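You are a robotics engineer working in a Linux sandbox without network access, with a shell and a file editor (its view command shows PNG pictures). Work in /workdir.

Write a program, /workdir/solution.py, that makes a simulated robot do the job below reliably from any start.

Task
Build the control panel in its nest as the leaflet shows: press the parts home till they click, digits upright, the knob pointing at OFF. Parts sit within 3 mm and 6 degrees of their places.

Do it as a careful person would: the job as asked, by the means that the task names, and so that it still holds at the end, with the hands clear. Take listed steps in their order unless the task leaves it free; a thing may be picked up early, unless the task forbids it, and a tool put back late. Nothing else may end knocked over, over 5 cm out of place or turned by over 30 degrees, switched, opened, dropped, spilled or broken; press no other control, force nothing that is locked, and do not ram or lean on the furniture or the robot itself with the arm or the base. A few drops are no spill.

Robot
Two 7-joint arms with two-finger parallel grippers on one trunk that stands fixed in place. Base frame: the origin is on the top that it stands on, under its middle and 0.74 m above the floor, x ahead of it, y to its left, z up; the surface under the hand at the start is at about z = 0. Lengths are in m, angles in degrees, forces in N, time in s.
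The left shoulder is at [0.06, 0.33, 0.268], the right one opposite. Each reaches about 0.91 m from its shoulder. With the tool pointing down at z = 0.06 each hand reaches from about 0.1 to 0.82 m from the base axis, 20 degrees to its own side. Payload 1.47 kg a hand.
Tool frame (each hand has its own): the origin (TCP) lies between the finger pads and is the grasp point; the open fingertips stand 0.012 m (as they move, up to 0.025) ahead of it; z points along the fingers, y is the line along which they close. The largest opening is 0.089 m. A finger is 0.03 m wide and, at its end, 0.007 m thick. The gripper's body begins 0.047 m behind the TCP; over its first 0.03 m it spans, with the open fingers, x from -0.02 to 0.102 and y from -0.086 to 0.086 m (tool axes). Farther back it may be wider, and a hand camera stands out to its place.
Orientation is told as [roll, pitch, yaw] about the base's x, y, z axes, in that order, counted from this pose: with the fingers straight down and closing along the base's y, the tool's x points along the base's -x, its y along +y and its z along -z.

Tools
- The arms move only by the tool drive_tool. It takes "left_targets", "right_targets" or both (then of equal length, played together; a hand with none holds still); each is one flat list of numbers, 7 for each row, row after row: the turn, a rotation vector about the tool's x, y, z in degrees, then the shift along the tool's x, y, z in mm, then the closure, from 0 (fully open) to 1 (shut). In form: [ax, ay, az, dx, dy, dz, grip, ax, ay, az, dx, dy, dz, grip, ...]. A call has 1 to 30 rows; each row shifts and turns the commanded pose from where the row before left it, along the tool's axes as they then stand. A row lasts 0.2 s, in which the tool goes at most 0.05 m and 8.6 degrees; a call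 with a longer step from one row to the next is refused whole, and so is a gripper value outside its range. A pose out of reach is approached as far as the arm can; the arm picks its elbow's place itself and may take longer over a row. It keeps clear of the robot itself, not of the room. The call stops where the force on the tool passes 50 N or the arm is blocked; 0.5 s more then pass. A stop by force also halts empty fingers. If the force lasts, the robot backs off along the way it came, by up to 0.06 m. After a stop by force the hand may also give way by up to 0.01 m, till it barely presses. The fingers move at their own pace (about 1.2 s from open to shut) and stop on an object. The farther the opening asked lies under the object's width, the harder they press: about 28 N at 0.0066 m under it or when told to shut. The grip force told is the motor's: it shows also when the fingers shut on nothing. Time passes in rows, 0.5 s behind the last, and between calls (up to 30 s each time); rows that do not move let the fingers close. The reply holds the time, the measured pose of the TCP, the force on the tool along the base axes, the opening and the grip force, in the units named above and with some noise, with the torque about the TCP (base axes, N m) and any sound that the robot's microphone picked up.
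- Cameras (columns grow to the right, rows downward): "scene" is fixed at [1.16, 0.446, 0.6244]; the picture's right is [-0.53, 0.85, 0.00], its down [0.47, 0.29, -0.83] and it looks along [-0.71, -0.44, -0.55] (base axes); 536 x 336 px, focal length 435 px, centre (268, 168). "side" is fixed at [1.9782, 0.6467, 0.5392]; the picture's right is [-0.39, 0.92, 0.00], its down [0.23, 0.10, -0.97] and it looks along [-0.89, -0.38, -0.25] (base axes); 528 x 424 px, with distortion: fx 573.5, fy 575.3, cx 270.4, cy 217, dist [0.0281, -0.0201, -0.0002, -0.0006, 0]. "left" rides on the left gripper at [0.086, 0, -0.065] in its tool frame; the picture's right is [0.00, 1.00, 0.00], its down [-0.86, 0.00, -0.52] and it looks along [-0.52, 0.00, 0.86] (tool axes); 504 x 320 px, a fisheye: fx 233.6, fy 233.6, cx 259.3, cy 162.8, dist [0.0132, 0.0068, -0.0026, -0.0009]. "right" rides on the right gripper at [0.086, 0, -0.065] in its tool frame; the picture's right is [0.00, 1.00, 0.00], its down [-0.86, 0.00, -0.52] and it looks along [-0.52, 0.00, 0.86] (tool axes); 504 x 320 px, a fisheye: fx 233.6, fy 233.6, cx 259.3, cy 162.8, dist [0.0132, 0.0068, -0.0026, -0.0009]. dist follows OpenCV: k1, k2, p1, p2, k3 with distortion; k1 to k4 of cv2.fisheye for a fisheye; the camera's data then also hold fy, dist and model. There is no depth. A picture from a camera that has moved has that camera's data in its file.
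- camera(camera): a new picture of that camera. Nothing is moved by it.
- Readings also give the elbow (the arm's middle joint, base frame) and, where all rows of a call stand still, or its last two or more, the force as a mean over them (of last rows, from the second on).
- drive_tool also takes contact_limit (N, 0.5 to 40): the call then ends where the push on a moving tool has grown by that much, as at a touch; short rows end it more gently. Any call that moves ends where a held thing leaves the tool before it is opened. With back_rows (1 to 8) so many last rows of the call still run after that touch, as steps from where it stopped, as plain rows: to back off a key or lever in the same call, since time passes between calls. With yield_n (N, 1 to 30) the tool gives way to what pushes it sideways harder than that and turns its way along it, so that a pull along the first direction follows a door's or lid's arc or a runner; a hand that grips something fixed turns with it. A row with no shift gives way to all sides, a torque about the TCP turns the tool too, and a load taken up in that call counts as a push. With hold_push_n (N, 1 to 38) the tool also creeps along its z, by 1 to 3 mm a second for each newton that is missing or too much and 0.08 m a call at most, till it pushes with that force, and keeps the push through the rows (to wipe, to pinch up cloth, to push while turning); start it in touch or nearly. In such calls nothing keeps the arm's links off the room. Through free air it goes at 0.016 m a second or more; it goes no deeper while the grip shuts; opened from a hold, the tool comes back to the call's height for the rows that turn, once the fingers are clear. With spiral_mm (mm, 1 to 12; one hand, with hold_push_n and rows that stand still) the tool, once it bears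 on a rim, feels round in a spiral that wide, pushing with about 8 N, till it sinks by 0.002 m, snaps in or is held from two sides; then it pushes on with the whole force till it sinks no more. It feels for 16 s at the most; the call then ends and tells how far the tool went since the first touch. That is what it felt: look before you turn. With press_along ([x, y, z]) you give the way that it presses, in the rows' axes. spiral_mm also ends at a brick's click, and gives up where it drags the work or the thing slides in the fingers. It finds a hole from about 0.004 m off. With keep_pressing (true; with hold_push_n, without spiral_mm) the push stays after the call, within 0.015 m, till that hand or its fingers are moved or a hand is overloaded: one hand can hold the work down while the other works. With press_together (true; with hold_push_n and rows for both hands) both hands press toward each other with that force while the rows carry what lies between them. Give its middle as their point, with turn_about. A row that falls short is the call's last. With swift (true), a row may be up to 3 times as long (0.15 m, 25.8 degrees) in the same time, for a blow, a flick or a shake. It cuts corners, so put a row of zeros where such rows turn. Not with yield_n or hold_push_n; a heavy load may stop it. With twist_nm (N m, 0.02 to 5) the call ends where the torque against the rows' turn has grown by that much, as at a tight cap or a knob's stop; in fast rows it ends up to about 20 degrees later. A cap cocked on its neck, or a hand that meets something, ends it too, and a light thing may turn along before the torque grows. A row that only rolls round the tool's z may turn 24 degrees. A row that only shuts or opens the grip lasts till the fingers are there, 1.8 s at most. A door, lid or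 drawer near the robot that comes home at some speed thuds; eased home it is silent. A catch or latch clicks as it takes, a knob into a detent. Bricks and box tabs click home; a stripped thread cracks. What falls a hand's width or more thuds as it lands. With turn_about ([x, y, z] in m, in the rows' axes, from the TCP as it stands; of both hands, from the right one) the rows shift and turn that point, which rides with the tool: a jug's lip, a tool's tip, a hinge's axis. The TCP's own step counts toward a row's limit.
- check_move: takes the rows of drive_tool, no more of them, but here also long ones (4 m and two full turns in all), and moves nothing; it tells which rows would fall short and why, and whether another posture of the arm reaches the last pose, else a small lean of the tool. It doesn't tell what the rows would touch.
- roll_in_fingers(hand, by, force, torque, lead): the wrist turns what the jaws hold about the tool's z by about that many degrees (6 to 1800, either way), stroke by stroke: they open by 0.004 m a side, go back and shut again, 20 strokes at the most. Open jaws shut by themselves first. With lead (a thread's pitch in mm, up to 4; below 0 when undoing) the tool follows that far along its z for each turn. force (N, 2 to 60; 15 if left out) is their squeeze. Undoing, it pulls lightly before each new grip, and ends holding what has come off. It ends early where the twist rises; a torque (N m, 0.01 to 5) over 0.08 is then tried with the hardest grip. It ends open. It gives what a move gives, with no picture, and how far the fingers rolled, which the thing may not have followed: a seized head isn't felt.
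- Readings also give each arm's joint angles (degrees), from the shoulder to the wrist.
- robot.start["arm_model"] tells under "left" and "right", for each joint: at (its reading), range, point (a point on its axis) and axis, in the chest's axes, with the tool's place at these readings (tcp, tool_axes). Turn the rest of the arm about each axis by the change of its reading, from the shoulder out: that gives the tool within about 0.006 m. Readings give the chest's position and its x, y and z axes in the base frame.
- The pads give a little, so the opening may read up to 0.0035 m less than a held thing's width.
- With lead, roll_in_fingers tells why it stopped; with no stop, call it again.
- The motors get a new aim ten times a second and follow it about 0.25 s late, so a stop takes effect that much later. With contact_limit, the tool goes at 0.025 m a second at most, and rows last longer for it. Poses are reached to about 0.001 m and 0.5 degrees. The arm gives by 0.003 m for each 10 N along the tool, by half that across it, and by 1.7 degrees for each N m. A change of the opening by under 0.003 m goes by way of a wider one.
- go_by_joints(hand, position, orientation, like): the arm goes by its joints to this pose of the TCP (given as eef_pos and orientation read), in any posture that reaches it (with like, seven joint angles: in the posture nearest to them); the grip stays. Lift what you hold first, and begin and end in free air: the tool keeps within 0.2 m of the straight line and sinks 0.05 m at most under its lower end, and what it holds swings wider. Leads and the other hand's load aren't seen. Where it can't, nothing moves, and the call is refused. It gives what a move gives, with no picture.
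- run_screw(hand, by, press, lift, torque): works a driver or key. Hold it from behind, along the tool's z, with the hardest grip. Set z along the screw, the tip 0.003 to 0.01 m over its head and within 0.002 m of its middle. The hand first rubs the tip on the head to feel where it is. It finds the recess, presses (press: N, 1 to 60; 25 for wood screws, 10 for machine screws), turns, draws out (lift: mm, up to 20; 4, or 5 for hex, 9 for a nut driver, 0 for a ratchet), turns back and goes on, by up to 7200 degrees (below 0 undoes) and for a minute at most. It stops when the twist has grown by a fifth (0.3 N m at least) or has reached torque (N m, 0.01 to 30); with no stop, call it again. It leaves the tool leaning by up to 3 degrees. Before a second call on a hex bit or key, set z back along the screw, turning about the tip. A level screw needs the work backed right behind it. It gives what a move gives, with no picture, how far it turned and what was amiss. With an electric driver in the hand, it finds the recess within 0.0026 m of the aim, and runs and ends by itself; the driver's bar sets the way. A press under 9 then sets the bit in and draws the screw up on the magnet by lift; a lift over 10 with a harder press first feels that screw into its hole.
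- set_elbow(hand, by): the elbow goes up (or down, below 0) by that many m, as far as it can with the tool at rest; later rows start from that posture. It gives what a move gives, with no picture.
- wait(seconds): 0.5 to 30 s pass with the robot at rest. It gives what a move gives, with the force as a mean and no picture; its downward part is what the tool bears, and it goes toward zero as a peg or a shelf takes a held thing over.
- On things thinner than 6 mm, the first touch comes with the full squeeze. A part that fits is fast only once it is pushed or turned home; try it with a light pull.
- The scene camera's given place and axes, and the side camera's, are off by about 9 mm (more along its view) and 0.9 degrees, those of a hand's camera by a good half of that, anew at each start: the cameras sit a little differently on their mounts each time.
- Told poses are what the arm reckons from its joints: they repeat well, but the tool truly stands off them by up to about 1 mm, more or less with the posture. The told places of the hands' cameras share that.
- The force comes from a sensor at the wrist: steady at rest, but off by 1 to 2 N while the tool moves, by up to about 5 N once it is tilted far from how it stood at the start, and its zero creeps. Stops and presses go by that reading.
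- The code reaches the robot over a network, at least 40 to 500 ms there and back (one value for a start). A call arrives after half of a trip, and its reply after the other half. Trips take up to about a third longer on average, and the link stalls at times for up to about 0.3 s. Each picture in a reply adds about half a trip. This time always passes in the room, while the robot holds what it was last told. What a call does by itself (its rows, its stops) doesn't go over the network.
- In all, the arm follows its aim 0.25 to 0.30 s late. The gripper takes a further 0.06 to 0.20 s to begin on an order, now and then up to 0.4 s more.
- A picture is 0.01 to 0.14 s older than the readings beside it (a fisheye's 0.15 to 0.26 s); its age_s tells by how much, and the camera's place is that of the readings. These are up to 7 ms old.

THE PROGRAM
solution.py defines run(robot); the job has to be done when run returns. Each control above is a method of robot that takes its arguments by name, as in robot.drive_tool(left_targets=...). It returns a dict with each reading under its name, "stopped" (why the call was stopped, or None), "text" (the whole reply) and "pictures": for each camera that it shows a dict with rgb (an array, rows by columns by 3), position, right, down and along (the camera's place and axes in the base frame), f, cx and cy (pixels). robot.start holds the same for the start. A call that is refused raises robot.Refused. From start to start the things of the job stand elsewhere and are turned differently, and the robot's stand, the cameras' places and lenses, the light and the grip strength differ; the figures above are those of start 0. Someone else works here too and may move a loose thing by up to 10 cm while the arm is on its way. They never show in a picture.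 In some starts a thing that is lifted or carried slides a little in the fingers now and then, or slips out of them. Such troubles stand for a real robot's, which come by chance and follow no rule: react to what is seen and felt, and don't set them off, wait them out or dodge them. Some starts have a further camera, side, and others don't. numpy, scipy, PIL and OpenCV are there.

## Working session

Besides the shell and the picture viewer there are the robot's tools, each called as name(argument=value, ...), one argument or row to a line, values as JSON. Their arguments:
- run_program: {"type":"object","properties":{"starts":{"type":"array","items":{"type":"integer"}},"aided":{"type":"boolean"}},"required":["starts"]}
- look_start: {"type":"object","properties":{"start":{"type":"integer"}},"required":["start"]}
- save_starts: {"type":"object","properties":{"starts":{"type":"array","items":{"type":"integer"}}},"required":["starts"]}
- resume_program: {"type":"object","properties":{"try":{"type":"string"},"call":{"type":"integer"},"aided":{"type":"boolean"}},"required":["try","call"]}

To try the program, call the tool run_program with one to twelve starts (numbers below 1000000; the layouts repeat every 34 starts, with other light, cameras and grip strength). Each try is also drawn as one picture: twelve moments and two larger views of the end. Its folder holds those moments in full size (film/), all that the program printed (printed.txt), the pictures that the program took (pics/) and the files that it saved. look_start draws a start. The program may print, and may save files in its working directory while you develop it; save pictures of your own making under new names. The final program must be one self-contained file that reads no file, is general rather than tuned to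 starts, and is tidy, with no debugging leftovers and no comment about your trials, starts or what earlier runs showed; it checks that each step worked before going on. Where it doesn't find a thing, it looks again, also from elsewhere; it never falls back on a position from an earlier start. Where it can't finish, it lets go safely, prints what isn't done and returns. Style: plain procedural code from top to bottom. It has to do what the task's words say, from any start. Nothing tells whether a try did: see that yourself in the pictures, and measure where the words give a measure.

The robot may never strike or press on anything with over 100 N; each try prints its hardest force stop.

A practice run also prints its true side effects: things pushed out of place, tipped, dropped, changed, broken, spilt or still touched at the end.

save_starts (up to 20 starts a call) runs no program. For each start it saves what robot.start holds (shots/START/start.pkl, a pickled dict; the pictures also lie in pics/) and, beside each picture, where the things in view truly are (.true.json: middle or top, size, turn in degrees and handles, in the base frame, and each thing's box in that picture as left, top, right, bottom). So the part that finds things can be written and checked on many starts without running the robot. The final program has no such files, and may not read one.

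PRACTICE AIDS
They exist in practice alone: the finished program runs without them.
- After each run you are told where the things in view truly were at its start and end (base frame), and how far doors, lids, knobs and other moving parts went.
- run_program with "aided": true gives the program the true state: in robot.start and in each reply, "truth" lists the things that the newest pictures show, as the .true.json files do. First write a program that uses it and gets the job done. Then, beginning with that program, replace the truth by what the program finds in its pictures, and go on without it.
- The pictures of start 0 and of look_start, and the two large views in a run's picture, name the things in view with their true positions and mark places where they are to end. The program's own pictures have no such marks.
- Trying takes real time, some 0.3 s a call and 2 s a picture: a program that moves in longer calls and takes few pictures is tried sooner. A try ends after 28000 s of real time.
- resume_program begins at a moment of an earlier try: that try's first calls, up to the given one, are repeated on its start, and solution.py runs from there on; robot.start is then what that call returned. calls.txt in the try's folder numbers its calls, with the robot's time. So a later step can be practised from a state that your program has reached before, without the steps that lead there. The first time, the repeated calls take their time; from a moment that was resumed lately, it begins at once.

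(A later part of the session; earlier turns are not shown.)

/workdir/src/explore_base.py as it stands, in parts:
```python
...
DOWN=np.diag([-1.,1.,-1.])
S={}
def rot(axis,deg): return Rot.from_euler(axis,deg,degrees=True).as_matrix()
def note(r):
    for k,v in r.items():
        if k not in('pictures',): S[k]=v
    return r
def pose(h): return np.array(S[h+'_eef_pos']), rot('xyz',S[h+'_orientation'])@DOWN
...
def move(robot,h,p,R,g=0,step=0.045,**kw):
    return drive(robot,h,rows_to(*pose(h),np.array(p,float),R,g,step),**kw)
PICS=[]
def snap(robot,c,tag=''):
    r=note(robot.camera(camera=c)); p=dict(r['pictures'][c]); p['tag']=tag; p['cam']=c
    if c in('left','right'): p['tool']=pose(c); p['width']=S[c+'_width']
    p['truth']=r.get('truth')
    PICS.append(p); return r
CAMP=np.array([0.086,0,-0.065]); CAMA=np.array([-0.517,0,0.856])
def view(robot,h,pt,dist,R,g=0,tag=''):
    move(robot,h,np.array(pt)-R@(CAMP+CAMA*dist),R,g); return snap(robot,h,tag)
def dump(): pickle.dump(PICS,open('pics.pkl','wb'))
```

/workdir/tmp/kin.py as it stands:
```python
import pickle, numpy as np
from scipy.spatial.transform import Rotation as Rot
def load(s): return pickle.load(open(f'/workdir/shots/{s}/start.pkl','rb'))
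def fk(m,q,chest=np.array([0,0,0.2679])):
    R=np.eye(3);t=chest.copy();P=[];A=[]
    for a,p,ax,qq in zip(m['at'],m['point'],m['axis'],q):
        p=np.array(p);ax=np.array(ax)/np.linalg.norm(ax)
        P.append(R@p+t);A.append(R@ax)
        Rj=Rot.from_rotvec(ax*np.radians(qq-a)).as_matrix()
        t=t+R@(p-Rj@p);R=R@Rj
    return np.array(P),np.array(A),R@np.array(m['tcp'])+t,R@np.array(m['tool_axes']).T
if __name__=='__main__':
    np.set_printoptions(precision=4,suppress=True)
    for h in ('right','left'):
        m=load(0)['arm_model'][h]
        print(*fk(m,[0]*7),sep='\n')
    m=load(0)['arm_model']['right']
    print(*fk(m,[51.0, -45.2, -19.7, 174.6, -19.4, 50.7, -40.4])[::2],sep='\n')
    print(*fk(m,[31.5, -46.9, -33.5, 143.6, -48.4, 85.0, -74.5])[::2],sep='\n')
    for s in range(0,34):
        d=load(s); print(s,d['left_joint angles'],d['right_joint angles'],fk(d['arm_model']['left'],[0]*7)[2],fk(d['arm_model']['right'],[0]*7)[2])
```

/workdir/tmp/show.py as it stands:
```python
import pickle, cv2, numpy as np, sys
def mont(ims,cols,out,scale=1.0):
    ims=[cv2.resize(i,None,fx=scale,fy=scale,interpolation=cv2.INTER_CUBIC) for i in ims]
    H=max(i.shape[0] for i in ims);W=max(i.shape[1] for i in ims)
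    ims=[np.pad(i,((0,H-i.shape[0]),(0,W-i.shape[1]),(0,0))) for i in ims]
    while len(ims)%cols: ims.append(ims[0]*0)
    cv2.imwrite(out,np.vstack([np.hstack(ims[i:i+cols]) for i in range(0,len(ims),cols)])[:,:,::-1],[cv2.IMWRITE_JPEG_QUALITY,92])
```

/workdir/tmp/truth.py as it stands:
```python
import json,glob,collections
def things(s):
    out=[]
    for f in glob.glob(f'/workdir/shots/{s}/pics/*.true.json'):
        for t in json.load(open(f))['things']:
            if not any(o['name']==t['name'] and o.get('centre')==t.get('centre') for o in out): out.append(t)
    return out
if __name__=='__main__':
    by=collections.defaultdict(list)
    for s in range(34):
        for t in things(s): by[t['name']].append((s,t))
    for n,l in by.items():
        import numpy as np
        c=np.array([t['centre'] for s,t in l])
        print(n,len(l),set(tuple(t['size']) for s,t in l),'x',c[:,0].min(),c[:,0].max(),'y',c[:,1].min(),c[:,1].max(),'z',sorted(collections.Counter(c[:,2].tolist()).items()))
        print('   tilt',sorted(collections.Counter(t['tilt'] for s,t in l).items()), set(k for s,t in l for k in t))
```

View /workdir/tmp/a.jpg

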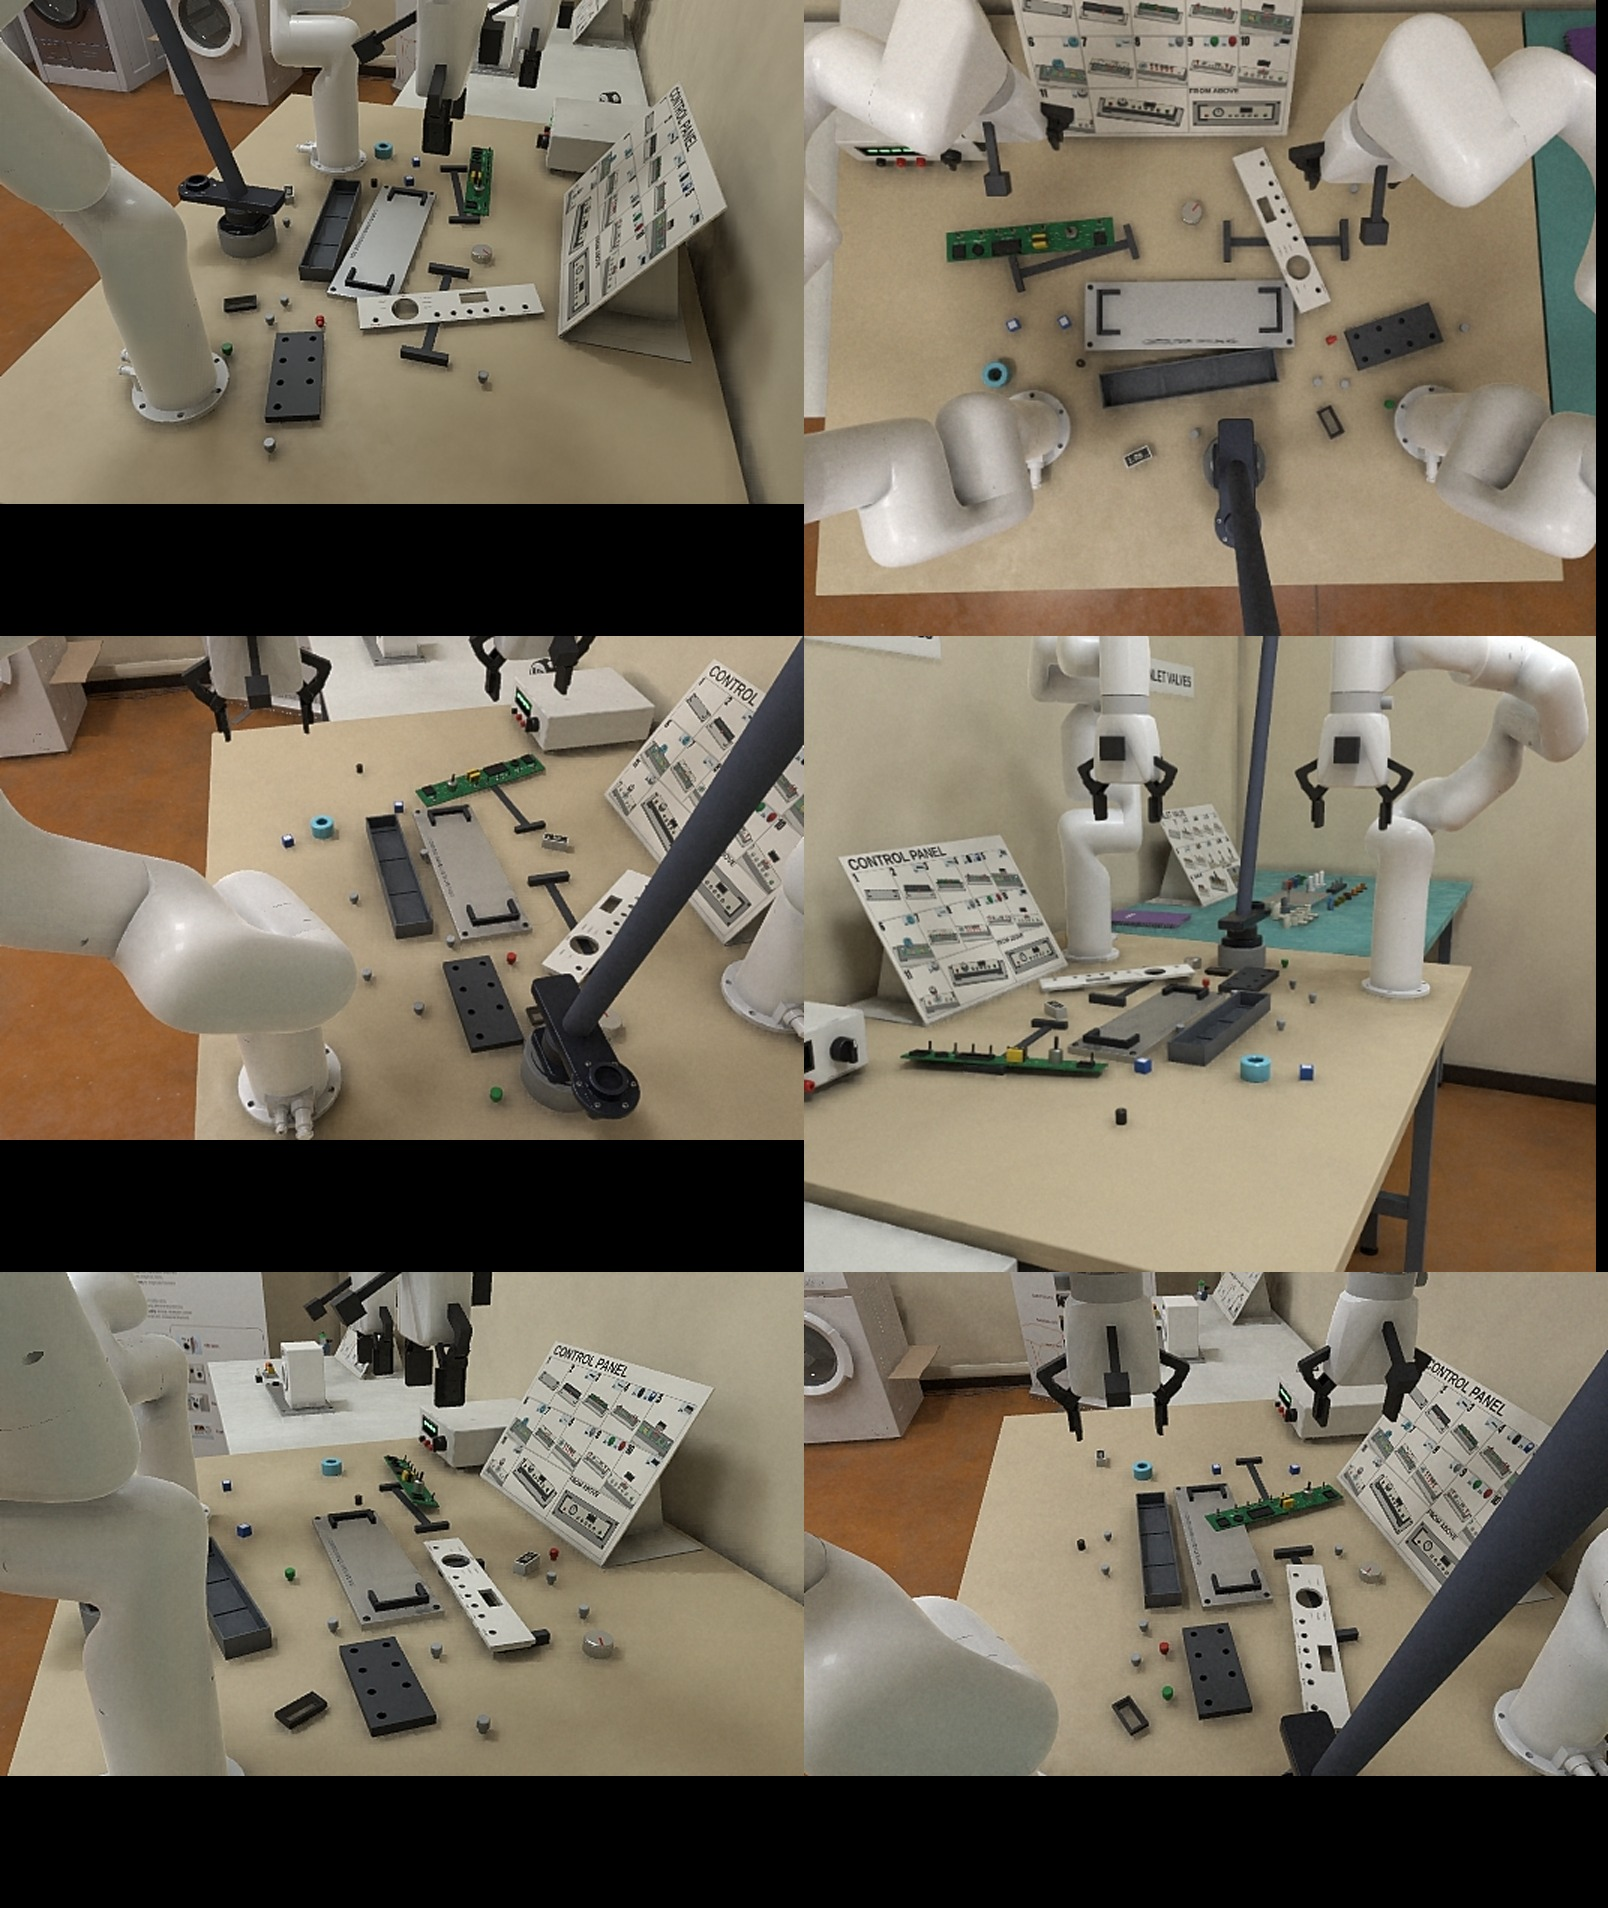

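```bash
cd /workdir; python3 -c "
import sys; sys.path.insert(0,'tmp')
from truth import things
from kin import *
for t in things(14): print(t['name'],t['centre'],t['yaw'],t['tilt'],t['foot_top_z'])
p=load(0)['pictures']['scene']
def g(u,v,z=0):
    d=p['along']+p['right']*(u/3-p['cx'])/p['f']+p['down']*(v/3-p['cy'])/p['f']
    return np.round(p['position']+d*(z-p['position'][2])/d[2],3)
print('wall edge',g(10,525),g(640,205),'leaflet foot',g(208,577),g(593,380),g(90,495),'table corner',g(1428,393),g(1175,1000))
"
cat src/explore_base.py > solution.py; cat >> solution.py <<'E'
LOG=[]
def V(robot,h,pt,dist,yaw,pitch=0,tag='',g=0):
    R=rot('z',yaw)@rot('y',pitch)@DOWN
    view(robot,h,pt,dist,R,tag=tag,g=g); PICS[-1]['q']=S[h+'_joint angles']
def M(robot,h,p,yaw,pitch=0,tag='',g=0):
    move(robot,h,p,rot('z',yaw)@rot('y',pitch)@DOWN,g); a=pose(h)
    note(robot.wait(seconds=0.5)); b=pose(h)
    snap(robot,h,tag); PICS[-1]['q']=S[h+'_joint angles']; PICS[-1]['early']=a
def V(robot,h,pt,dist,yaw,pitch=0,tag='',g=0):
    R=rot('z',yaw)@rot('y',pitch)@DOWN
    M(robot,h,np.array(pt)-R@(CAMP+CAMA*dist),yaw,pitch,tag,g)
def run(robot):
    note(robot.start)
    T={}
    for t in robot.start['truth']: T.setdefault(t['name'],[]).append(t)
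    c=lambda n,i=0: np.array(T[n][i]['centre'])
    move(robot,'left',[0.35,0.45,0.3],DOWN)
    h='right'
    for yaw in (0,-60,-120,-180,-240): M(robot,h,[0.5,-0.12,0.16],yaw,tag='cal')
    for x in (0.62,0.36): M(robot,h,[x,-0.12,0.13],-260,tag='cal')
    M(robot,h,[0.5,-0.12,0.2],-150,20,tag='cal')
    for g in (0.25,0.5,0.75,0.85,1.0): M(robot,h,[0.45,-0.1,0.13],-90,g=g,tag='fing')
    for x in (0.33,0.42,0.52,0.6,0.68,0.74):
        V(robot,h,[x,-0.18,0.02],0.145,-90,tag='board')
    for x in (0.72,0.62,0.52,0.42,0.33):
        V(robot,h,[x,-0.17,0.02],0.13,-90,25,tag='board')
    for x in (0.33,0.46,0.6):
        V(robot,h,[x,-0.05,0.01],0.15,-90,-20,tag='nest')
    move(robot,h,[0.45,-0.3,0.35],DOWN)
    h='left'
    for yaw in (0,60,120,180,240): M(robot,h,[0.5,0.05,0.16],yaw,tag='cal')
    for x in (0.62,0.36): M(robot,h,[x,0.0,0.13],260,tag='cal')
    M(robot,h,[0.5,0.05,0.2],150,20,tag='cal')
    for g in (0.25,0.5,0.75,0.85,1.0): M(robot,h,[0.5,0.25,0.13],0,g=g,tag='fing')
    for n in ('display module','buzzer','red power button'):
        for yaw in (0,90): V(robot,h,c(n),0.115,yaw,tag=n)
    for dx in (0.12,0,-0.12): V(robot,h,c('panel housing')+[dx,0,0],0.14,90,tag='hous')
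    for dx in (-0.05,0.12): V(robot,h,c('panel housing')+[dx,0,0],0.14,0,tag='hous')
    for yaw in (0,90): V(robot,h,c('display window')+[0.02,0,0],0.14,yaw,tag='win')
    dump()
E
```

```text
panel housing [0.471, 0.084, 0.015] 173.0 0 [0.0, 0.03]
circuit board [0.684, -0.174, 0.033] -179.0 0 [0.012, 0.053]
light ring [0.654, -0.305, 0.013] -119.0 0 [0.0, 0.026]
relay [0.701, -0.013, 0.009] -98.0 0 [0.0, 0.017]
relay [0.493, -0.312, 0.009] 25.0 0 [0.0, 0.017]
display module [0.705, 0.174, 0.01] -48.0 0 [0.0, 0.02]
buzzer [0.696, 0.024, 0.009] 116.0 0 [0.0, 0.017]
fascia [0.304, -0.17, 0.016] 180.0 0 [0.01, 0.022]
red power button [0.47, 0.202, 0.009] -93.0 0 [0.0, 0.018]
grey option button [0.291, 0.051, 0.009] 165.0 0 [0.0, 0.018]
grey option button [0.292, 0.239, 0.009] -78.0 0 [0.0, 0.018]
grey option button [0.228, -0.3, 0.009] -92.0 0 [0.0, 0.018]
grey option button [0.108, 0.151, 0.009] 132.0 0 [0.0, 0.018]
grey option button [0.278, 0.113, 0.009] -13.0 0 [0.0, 0.018]
green start button [0.191, -0.056, 0.007] -21.0 90 [-0.003, 0.018]
display window [0.208, 0.085, 0.006] -176.0 0 [0.0, 0.011]
wall edge [ 0.743 -0.609  0.   ] [-0.137 -0.624  0.   ] leaflet foot [ 0.702 -0.404  0.   ] [ 0.279 -0.359  0.   ] [ 0.679 -0.594  0.   ] table corner [-0.141  0.364  0.   ] [0.67 0.38 0.  ]
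```

run_program(
  starts=[14],
  aided=true,
)

```text
start 14: the program ran to its end; ended at 181 s after 161 calls; force stops 0; side effects: none; picture: runs/004_start14/film.png
truly, at the start (base frame, m): panel housing middle [0.471, 0.084, 0.015], turned 173.0 degrees; circuit board middle [0.684, -0.174, 0.033], turned -179.0 degrees; light ring middle [0.654, -0.305, 0.013], turned -119.0 degrees; relay middle [0.701, -0.013, 0.009], turned -98.0 degrees; relay middle [0.493, -0.312, 0.009], turned 25.0 degrees; display module middle [0.705, 0.174, 0.01], turned -48.0 degrees; buzzer middle [0.696, 0.024, 0.009], turned 116.0 degrees; fascia middle [0.304, -0.17, 0.016], turned 180.0 degrees; red power button middle [0.47, 0.202, 0.009], turned -93.0 degrees; grey option button middle [0.291, 0.051, 0.009], turned 165.0 degrees; grey option button middle [0.292, 0.239, 0.009], turned -78.0 degrees; grey option button middle [0.228, -0.3, 0.009], turned -92.0 degrees; grey option button middle [0.108, 0.151, 0.009], turned 132.0 degrees; grey option button middle [0.278, 0.113, 0.009], turned -13.0 degrees; green start button middle [0.191, -0.056, 0.007], turned -21.0 degrees; display window middle [0.208, 0.085, 0.006], turned -176.0 degrees
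truly, at the end (base frame, m): panel housing middle [0.465, 0.088, 0.015], turned 174.0 degrees; circuit board middle [0.684, -0.174, 0.033], turned -179.0 degrees; light ring middle [0.654, -0.305, 0.013], turned -119.0 degrees; relay middle [0.701, -0.013, 0.009], turned -98.0 degrees; relay middle [0.493, -0.312, 0.009], turned 25.0 degrees; display module middle [0.785, 0.134, 0.01], turned -51.0 degrees; buzzer middle [0.696, 0.024, 0.009], turned 116.0 degrees; fascia middle [0.304, -0.17, 0.016], turned 180.0 degrees; red power button middle [0.47, 0.202, 0.009], turned -93.0 degrees; grey option button middle [0.291, 0.051, 0.009], turned 165.0 degrees; grey option button middle [0.292, 0.239, 0.009], turned -78.0 degrees; grey option button middle [0.228, -0.3, 0.009], turned -92.0 degrees; grey option button middle [0.108, 0.151, 0.009], turned 132.0 degrees; grey option button middle [0.278, 0.113, 0.009], turned -13.0 degrees; green start button middle [0.191, -0.056, 0.007], turned -21.0 degrees; display window middle [0.208, 0.085, 0.006], turned -176.0 degrees
```

```bash
cd /workdir; cat > tmp/cam.py <<'E'
import pickle, numpy as np, cv2
from scipy.spatial.transform import Rotation as Rot
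from scipy.optimize import least_squares
np.set_printoptions(precision=4,suppress=True,linewidth=160)
def axes(p):
    U,_,V=np.linalg.svd(np.array([p['right'],p['down'],p['along']]).T); return U@V
def campose(p,c):
    R=axes(p); return p['position']+R@c[:3], R@Rot.from_rotvec(c[3:6]).as_matrix()
def lens(p,X,c=None):
    r=np.hypot(X[...,0],X[...,1])+1e-12; th=np.arctan2(r,X[...,2]); k=p['dist']; t2=th*th
    k0=k[0]+(c[9] if c is not None and len(c)>9 else 0)
    d=th*(1+t2*(k0+t2*(k[1]+t2*(k[2]+t2*k[3]))))
    f,cx,cy=p['f'],p['cx'],p['cy']
    if c is not None and len(c)>6: f=f+c[6];cx=cx+c[7];cy=cy+c[8]
    return np.stack([cx+f*d*X[...,0]/r,cy+f*d*X[...,1]/r],-1)
def project(p,P,c):
    o,R=campose(p,c); return lens(p,(P-o)@R,c)
def rays(p,uv,c):
    f,cx,cy=p['f'],p['cx'],p['cy']
    if len(c)>6: f=f+c[6];cx=cx+c[7];cy=cy+c[8]
    x=(uv[...,0]-cx)/f;y=(uv[...,1]-cy)/f;d=np.hypot(x,y)+1e-12;th=d.copy();k=p['dist']
    k0=k[0]+(c[9] if len(c)>9 else 0)
    for _ in range(6):
        t2=th*th; th=d/(1+t2*(k0+t2*(k[1]+t2*(k[2]+t2*k[3]))))
    o,R=campose(p,c)
    return o,np.stack([np.sin(th)*x/d,np.sin(th)*y/d,np.cos(th)],-1)@R.T
def ortho(p,c,x0,x1,y0,y1,z,res,T=None):
    X,Y=np.meshgrid(np.arange(x0,x1,res),np.arange(y1,y0,-res))
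    P=np.dstack([X,Y,0*X+z])
    if T is not None: P=P@T[1].T+T[0]
    uv=project(p,P,c).astype('f4')
    return cv2.remap(p['rgb'],uv[...,0],uv[...,1],cv2.INTER_CUBIC),uv
E
cat > tmp/cal1.py <<'E'
import sys; sys.path.insert(0,'tmp')
from cam import *
P=pickle.load(open(sys.argv[1]+'/pics.pkl','rb'))
out={}
for h in ('right','left'):
    L=[p for p in P if p['cam']==h and p['tag']!='fing']
    print('settle',np.array([np.linalg.norm(p['early'][0]-p['tool'][0]) for p in L])*1000)
    print('mount',np.std([p['tool'][1].T@(p['position']-p['tool'][0]) for p in L],0)*1000,np.mean([p['tool'][1].T@(p['position']-p['tool'][0]) for p in L],0),np.mean([p['tool'][1].T@axes(p) for p in L],0))
    sift=cv2.SIFT_create(contrastThreshold=0.02); F=[]
    for p in L:
        g=cv2.cvtColor(p['rgb'],cv2.COLOR_RGB2GRAY)
        m=np.zeros_like(g); cv2.circle(m,(259,163),245,255,-1); m[195:]=0; m[195:300,185:335]=255
        k,d=cv2.SIFT_create(contrastThreshold=0.02,enable_precise_upscale=True).detectAndCompute(g,m); F.append((np.array([a.pt for a in k]),d))
    pairs=[]
    bf=cv2.BFMatcher()
    def epi(i,j,a,b,c):
        o1,d1=rays(L[i],a,c);o2,d2=rays(L[j],b,c); t=(o2-o1)/np.linalg.norm(o2-o1)
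        n1=np.cross(t,d1);n2=np.cross(t,d2)
        return 233*np.sum(n1*d2,1)/np.sqrt(np.sum(n1**2,1)+np.sum(n2**2,1))
    for i in range(len(L)):
        for j in range(i):
            if np.linalg.norm(L[i]['position']-L[j]['position'])<0.05: continue
            m=[a for a,b in bf.knnMatch(F[i][1],F[j][1],k=2) if a.distance<0.7*b.distance]
            if len(m)<5: continue
            a=F[i][0][[x.queryIdx for x in m]];b=F[j][0][[x.trainIdx for x in m]]
            ok=abs(epi(i,j,a,b,np.zeros(6)))<15
            if ok.sum()>4: pairs.append((i,j,a[ok],b[ok]))
    res=lambda c: np.concatenate([epi(*q,c) for q in pairs])
    for n in (6,9,10):
        c=np.zeros(n)
        for s in (3,1,0.3): 
            r=least_squares(res,c,loss='cauchy',f_scale=s,x_scale='jac'); c=r.x
        print(h,len(res(c)),np.median(abs(res(c))),c[:3]*1000,np.degrees(c[3:6]),c[6:], 'sd',np.sqrt(np.diag(np.linalg.inv(r.jac.T@r.jac)))[:3]*0.2*1000)
        if n==6: out[h]=c
pickle.dump(out,open(sys.argv[1]+'/cal.pkl','wb'))
E
python3 tmp/cal1.py runs/004_start14
```

```text
settle [0.4243 0.1414 0.1414 0.     0.2449 0.6164 0.4123 0.5385 0.2    0.3    0.3606 0.5385 0.3742 0.4243 0.3742 0.6403 0.4243 0.1    0.6782 0.5    0.4243 0.3   ]
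mount [0.4423 0.8609 0.1592] [ 0.0864  0.0007 -0.0641] [[ 0.001  -0.8556 -0.5177]
 [ 1.      0.001   0.0003]
 [ 0.0002 -0.5177  0.8556]]
right 2138 0.3042650372734028 [-1.1996 -1.9762  4.2789] [ 0.1882 -0.1878 -0.0033] [] sd [0.041  0.0479 0.0695]
right 2138 0.3003424020987411 [-1.2651 -2.092   4.0518] [ 0.2648 -0.3271 -0.0069] [ 0.2895 -0.6137 -0.4042] sd [0.0443 0.0544 0.115 ]
right 2138 0.2961141384467323 [-1.2651 -2.1293  4.0003] [ 0.2524 -0.3183 -0.0072] [ 0.4148 -0.5793 -0.3997 -0.0006] sd [0.0443 0.0624 0.1218]
settle [0.1414 0.2236 0.1    0.1414 0.1414 0.4472 0.1    0.1414 1.005  0.2    1.3491 0.1414 0.3162 0.1414 0.4359 0.1    0.4123 0.2828 0.3464 0.1414 0.1414]
mount [0.4657 0.4743 0.1202] [ 0.0865  0.     -0.0647] [[ 0.0011 -0.856  -0.517 ]
 [ 1.      0.0011  0.0004]
 [ 0.0003 -0.517   0.856 ]]
left 745 0.46159582134551136 [-2.3435  0.3955  4.5942] [-0.7406 -0.0631  0.0419] [] sd [0.0833 0.1955 0.237 ]
left 745 0.4308659150047857 [-2.4361  1.04    3.114 ] [-0.7191 -0.1337  0.0412] [ 1.286  -0.3954  0.3791] sd [0.0884 0.2397 0.3509]
left 745 0.41502096966069585 [-2.4156  0.7138  3.5197] [-0.5488 -0.2553  0.0247] [ 1.4299 -0.8645 -0.5173 -0.0034] sd [0.0816 0.2237 0.326 ]
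```

```bash
cd /workdir; cat > tmp/t.py <<'E'
import sys; sys.path.insert(0,'tmp')
from cam import *
from kin import fk,load
P=pickle.load(open('runs/004_start14/pics.pkl','rb'))
M=load(14)['arm_model']
np.set_printoptions(precision=2)
for p in P[:40]:
    t,R=p['tool']
    _,_,tf,Rf=fk(M[p['cam']],p['q'])
    Rm=R.T@axes(p); N=np.array([[0,-0.8557,-0.5175],[1,0,0],[0,-0.5175,0.8557]])
    print(p['cam'][0],p['tag'],t*1000,round(np.degrees(np.arctan2(-R[1,0],-R[0,0]))),R.T@(p['position']-t)*1000,np.degrees(Rot.from_matrix(Rm@N.T).as_rotvec()),'fk',(t-tf)*1000,np.degrees(Rot.from_matrix(R@Rf.T).as_rotvec()))
E
python3 tmp/t.py
```

```text
r cal [ 500.5 -120.6  160.2] 0 [ 85.2   0.1 -64.1] [ 0.06  0.02 -0.02] fk [0.36 0.08 0.75] [ 0.02 -0.06  0.06]
r cal [ 500.1 -119.4  159.9] -60 [ 85.96   1.05 -64.  ] [ 0.05 -0.02 -0.08] fk [ 0.55 -0.04  0.61] [ 0.04 -0.06 -0.12]
r cal [ 499.5 -120.3  159.8] -120 [ 87.13   1.31 -64.1 ] [ 0.03 -0.06 -0.07] fk [-0.02  0.03  0.36] [-0.02 -0.07  0.06]
r cal [ 500.3 -119.5  159.8] -180 [ 87.29  -0.16 -64.05] [-0.08  0.03 -0.05] fk [ 0.1  -0.45 -0.17] [-0.03  0.02 -0.05]
r cal [ 499.7 -120.8  159.5] 120 [ 86.71  -1.11 -64.05] [ 0.01  0.04 -0.07] fk [-0.52 -0.02 -0.61] [-0.09  0.09  0.01]
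r cal [ 619.8 -119.4  130.4] 100 [ 86.33  -1.19 -64.  ] [-0.02  0.08 -0.04] fk [-0.12  0.18  0.38] [0.06 0.01 0.06]
r cal [ 360.4 -120.6  130.4] 100 [ 86.36  -1.39 -64.3 ] [-0.03  0.07 -0.04] fk [0.13 0.51 0.46] [ 0.07 -0.07  0.06]
r cal [ 500.1 -119.8  199.8] -150 [ 87.1    0.64 -63.65] [ 0.02 -0.03 -0.1 ] fk [ 0.31 -0.35  0.14] [-0.03 -0.06 -0.09]
r fing [ 449.2 -100.3  129.8] -90 [ 86.43   1.38 -64.4 ] [ 0.05 -0.03 -0.08] fk [-0.4  -0.3  -0.16] [-0.01  0.03 -0.11]
r fing [450.1 -99.4 130.8] -90 [ 86.18   1.1  -64.1 ] [-0.03 -0.05 -0.06] fk [-0.37  0.48 -0.04] [-0.03  0.07  0.02]
r fing [ 450.5 -100.5  129.8] -90 [ 86.38   1.3  -64.3 ] [-0.03 -0.07 -0.07] fk [-0.56 -0.04 -0.27] [-0.    0.09 -0.04]
r fing [450.  -99.6 129.8] -90 [ 86.12   1.28 -64.1 ] [ 0.04 -0.03 -0.03] fk [-0.48  0.47  0.08] [ 0.03 -0.01  0.07]
r fing [450.  -99.5 129.7] -90 [ 86.38   1.2  -64.1 ] [-0.04 -0.06 -0.06] fk [-0.03  0.74  0.39] [ 0.05 -0.01  0.07]
r board [ 330.  -191.6   78.6] -90 [ 86.5    1.49 -64.19] [ 0.05 -0.02 -0.08] fk [ 0.25 -0.02  0.16] [ 0.04 -0.05 -0.16]
r board [ 420.2 -191.4   79.3] -90 [ 86.55   1.04 -63.9 ] [ 0.05 -0.09 -0.1 ] fk [ 0.49 -0.19  0.19] [ 0.1  -0.06 -0.08]
r board [ 520.  -190.4   78.9] -90 [ 86.77   1.16 -64.4 ] [-0.03  0.   -0.08] fk [-0.14  0.12  0.  ] [ 0.01  0.01 -0.05]
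r board [ 599.8 -191.1   78.9] -90 [ 86.32   1.18 -64.15] [-0.   -0.04 -0.05] fk [-0.59  0.38 -0.21] [0.   0.09 0.03]
r board [ 680.3 -190.7   79.7] -90 [ 86.7   1.1 -63.9] [ 0.05 -0.06 -0.07] fk [ 0.25 -0.27  0.99] [ 0.06 -0.11 -0.08]
r board [ 739.3 -190.6   79.1] -90 [ 86.4   1.4 -63.9] [ 0.05 -0.05 -0.06] fk [-0.34  0.15 -0.07] [-0.01 -0.03  0.05]
r board [ 721.  -206.6   54.5] -90 [ 86.12   1.04 -64.08] [ 0.04 -0.05 -0.03] fk [ 0.52 -0.29  0.66] [ 0.02 -0.09 -0.05]
r board [ 619.4 -206.9   53.8] -90 [ 86.21   1.2  -64.19] [-0.02  0.01 -0.04] fk [ 0.17 -0.03  0.62] [-0.03 -0.02  0.07]
r board [ 520.4 -206.3   53.7] -90 [ 85.99   0.88 -64.29] [ 0.03  0.   -0.02] fk [ 0.19 -0.18 -0.24] [-0.05 -0.01 -0.1 ]
r board [ 419.8 -205.9   54.1] -90 [ 86.05   1.02 -63.94] [-0.01  0.02 -0.01] fk [-0.02  0.2   0.08] [-0.02  0.06  0.02]
r board [ 330.2 -207.1   53.8] -90 [ 86.24   1.3  -64.02] [ 0.1  -0.02 -0.09] fk [-0.06  0.29  0.23] [-0.01 -0.07  0.06]
r nest [330.  -36.   72.5] -90 [ 86.65   1.14 -64.12] [-0.07 -0.04 -0.04] fk [-0.02 -0.45  0.08] [-0.04  0.08 -0.07]
r nest [459.8 -36.1  72.7] -90 [ 86.43   1.41 -64.15] [ 0.01 -0.02 -0.08] fk [ 0.51 -0.22  0.47] [-0.   -0.09 -0.09]
r nest [599.6 -36.3  71.7] -90 [ 86.55   1.07 -64.09] [ 0.01 -0.06 -0.08] fk [0.34 0.69 0.76] [ 0.07 -0.14  0.04]
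l cal [500.1  50.5 159.7] 0 [ 86.91  -0.61 -64.85] [ 0.02  0.01 -0.07] fk [ 0.04 -0.33 -0.1 ] [-0.08  0.03 -0.09]
l cal [499.6  49.6 159.7] 60 [ 86.73  -0.04 -64.7 ] [ 0.02  0.12 -0.1 ] fk [-0.37  0.51 -0.61] [0.04 0.09 0.03]
l cal [500.1  49.9 159.7] 120 [ 86.43   0.37 -64.8 ] [-0.01  0.05 -0.09] fk [0.3  0.47 0.19] [-0.03 -0.01  0.1 ]
l cal [499.9  50.1 159.4] -180 [ 85.7    0.35 -64.8 ] [-0.02  0.01 -0.1 ] fk [-0.06 -0.35  0.  ] [-0.05 -0.01 -0.07]
l cal [500.6  50.2 160.4] -120 [ 85.65  -0.09 -64.5 ] [-0.01 -0.06 -0.03] fk [ 0.17 -0.02  0.21] [ 0.   -0.04  0.1 ]
l cal [619.8   0.3 130.1] -100 [ 85.73  -0.44 -64.7 ] [ 0.01 -0.09 -0.07] fk [ 0.16 -0.02  0.1 ] [ 0.03 -0.02  0.01]
l cal [360.2  -1.1 131. ] -100 [ 85.58  -0.31 -64.65] [ 0.02 -0.07 -0.1 ] fk [-0.56  0.06 -0.3 ] [ 0.1  -0.01 -0.12]
l cal [500.   49.8 199.5] 150 [ 85.98   0.58 -64.48] [-0.07  0.   -0.06] fk [-0.17  0.2  -0.28] [ 0.08 -0.05  0.05]
l fing [500.6 250.8 130.3] 0 [ 86.89  -0.03 -64.75] [ 0.11  0.08 -0.02] fk [-0.02 -0.19 -0.24] [ 0.07 -0.05 -0.02]
l fing [500.1 249.5 130.1] 0 [ 86.69  -0.43 -64.85] [ 0.09  0.07 -0.01] fk [ 0.16 -0.25  0.37] [ 0.09 -0.1  -0.04]
l fing [499.9 250.8 129.7] 0 [ 87.01  -0.52 -64.95] [ 0.07  0.07 -0.07] fk [ 0.34 -0.09 -0.13] [ 0.04 -0.05 -0.02]
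l fing [500.2 249.6 129.9] 0 [ 87.    -0.43 -64.8 ] [ 0.07  0.02 -0.07] fk [-0.06  0.   -0.15] [ 0.08  0.09 -0.04]
l fing [499.3 249.1 129.6] 0 [ 86.81  -0.47 -64.9 ] [ 0.07  0.01 -0.06] fk [-0.11 -0.12 -0.42] [ 0.01  0.04 -0.04]
```

```bash
cd /workdir; cat > tmp/t.py <<'E'
import sys; sys.path.insert(0,'tmp')
from cam import *
from show import mont
P=pickle.load(open('runs/004_start14/pics.pkl','rb'))
for i,p in enumerate(P): print(i,p['tag'],end='; ')
mont([P[i]['rgb'] for i in (9,11,12,19,20,22,24,26,47)],3,'tmp/a.jpg',1.25)
mont([P[i]['rgb'][100:225,190:330] for i in (40,41,42,43,44,45,51,52)],4,'tmp/b.jpg',3)
E
python3 tmp/t.py
```

```text
0 cal; 1 cal; 2 cal; 3 cal; 4 cal; 5 cal; 6 cal; 7 cal; 8 fing; 9 fing; 10 fing; 11 fing; 12 fing; 13 board; 14 board; 15 board; 16 board; 17 board; 18 board; 19 board; 20 board; 21 board; 22 board; 23 board; 24 nest; 25 nest; 26 nest; 27 cal; 28 cal; 29 cal; 30 cal; 31 cal; 32 cal; 33 cal; 34 cal; 35 fing; 36 fing; 37 fing; 38 fing; 39 fing; 40 display module; 41 display module; 42 buzzer; 43 buzzer; 44 red power button; 45 red power button; 46 hous; 47 hous; 48 hous; 49 hous; 50 hous; 51 win; 52 win; 
```

View /workdir/tmp/a.jpg

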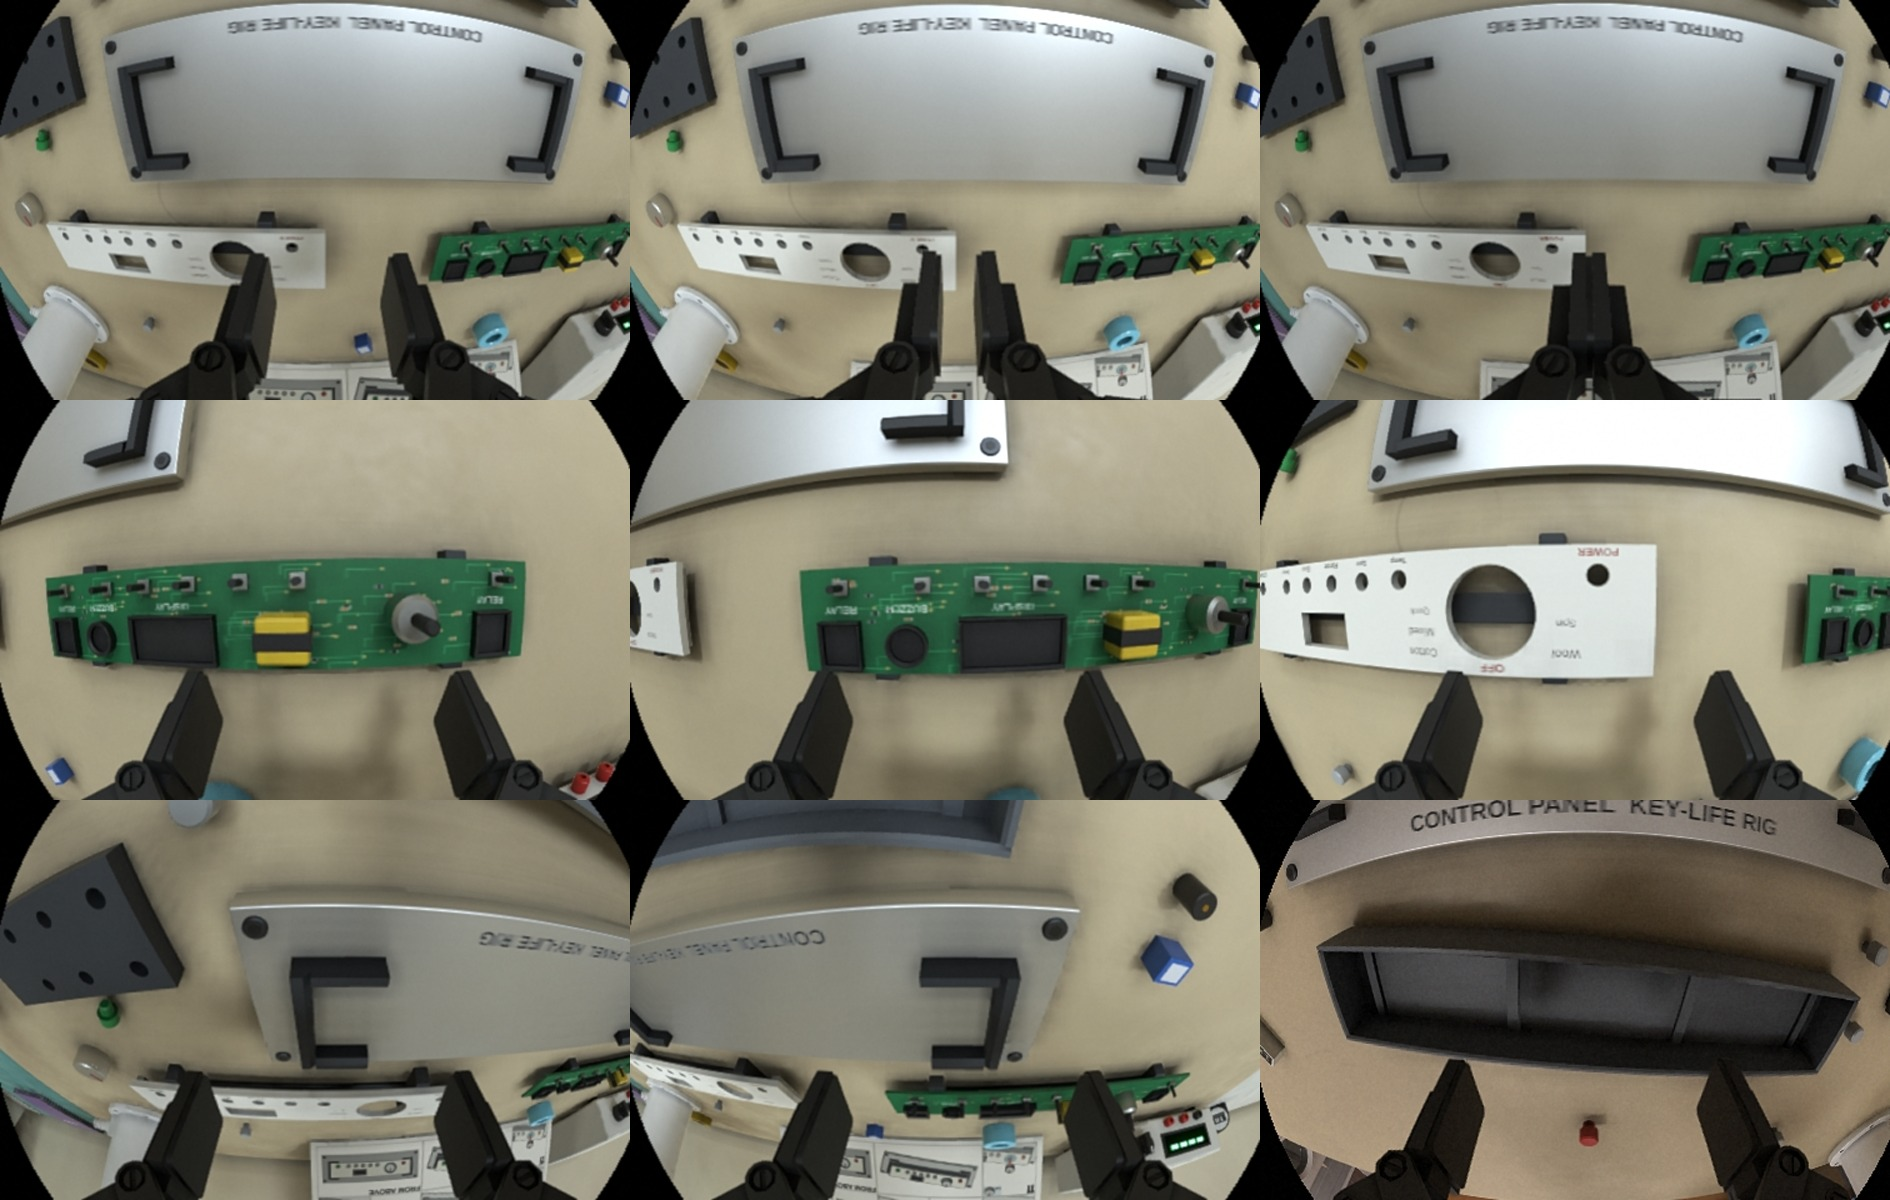

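View /workdir/tmp/b.jpg

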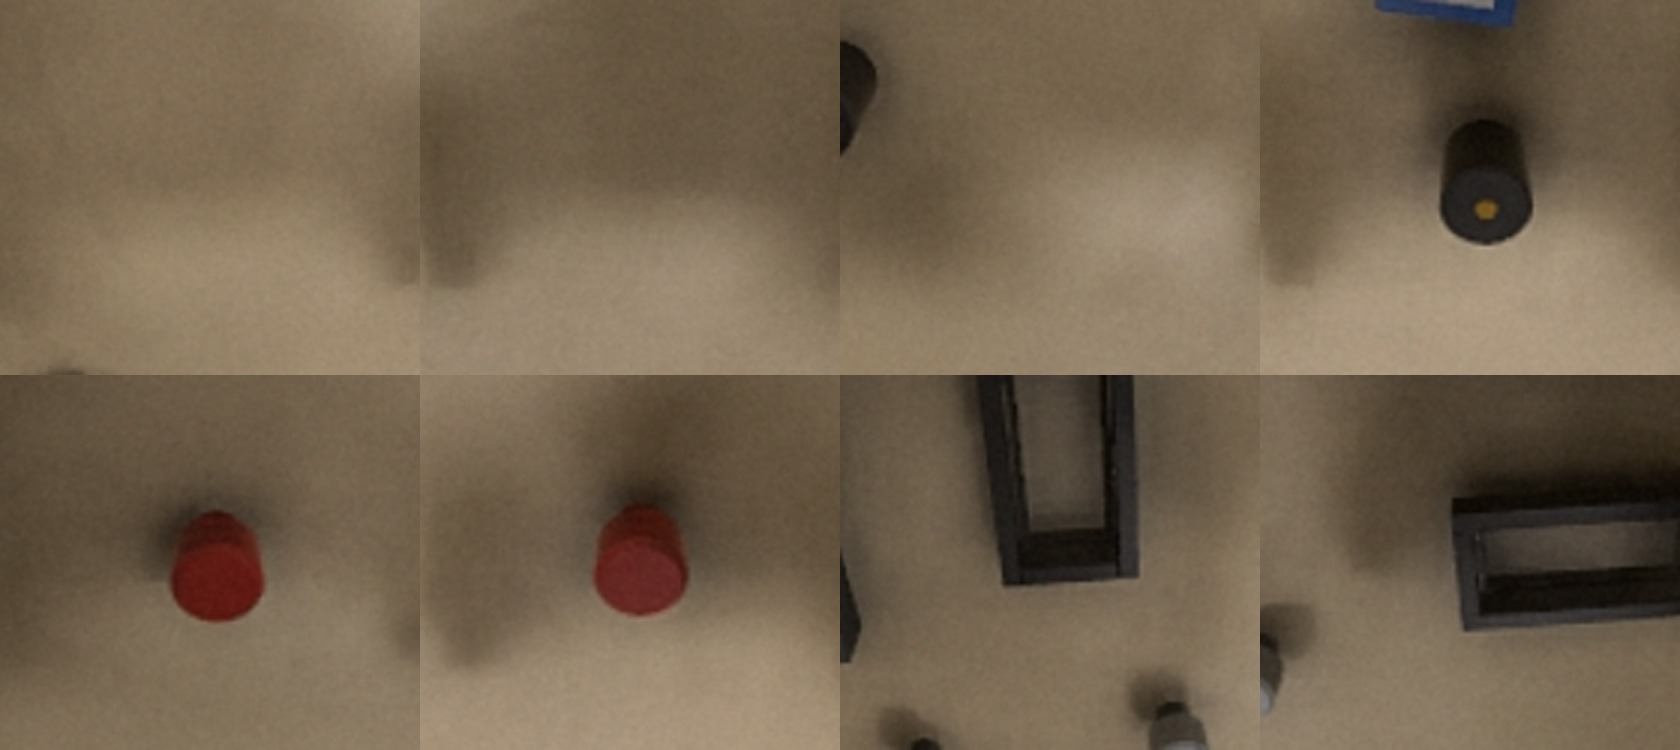

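```bash
cd /workdir
cat > tmp/t.py <<'E'
import sys; sys.path.insert(0,'tmp')
from cam import *
from show import mont
P=pickle.load(open('runs/004_start14/pics.pkl','rb'));C=pickle.load(open('runs/004_start14/cal.pkl','rb'))
def grid(idx,c,yaw,z,hx,hy,res=0.0002):
    T=(np.array([*c,0]),Rot.from_euler('z',yaw,degrees=True).as_matrix())
    acc=0;W=0
    for i in idx:
        im,uv=ortho(P[i],C[P[i]['cam']],-hx,hx,-hy,hy,z,res,T)
        w=np.exp(-((uv[...,0]-259)**2+(uv[...,1]-140)**2)/2/40**2)[...,None].astype('f8')+1e-30
        acc=acc+im*w;W=W+w
    im=(255*(acc/W/255).clip(0,1)**0.7).astype('u1')
    for x in range(-170,171,10):
        u=int((x/1000+hx)/res); cv2.line(im,(u,0),(u,12),(255,0,0),1); cv2.putText(im,str(x),(u-12,24),0,0.35,(255,0,0))
        for y in range(-60,61,10):
            v=int((hy-y/1000)/res); cv2.circle(im,(u,v),1,(255,0,0),-1); cv2.putText(im,str(y),(0,v+4),0,0.35,(255,0,0))
    return im
mont([grid([19,20],(0.684,-0.174),-179,0.018,0.18,0.033),grid([22,23],(0.304,-0.17),180,0.022,0.18,0.035),grid([2,3,5,6,8,24,26],(0.46,-0.05),180,0.008,0.18,0.075),grid([46,47,48],(0.465,0.088),174,0.03,0.18,0.04)],1,'tmp/a.jpg')
E
python3 tmp/t.py
```

```text
(no output)
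```

View /workdir/tmp/a.jpg

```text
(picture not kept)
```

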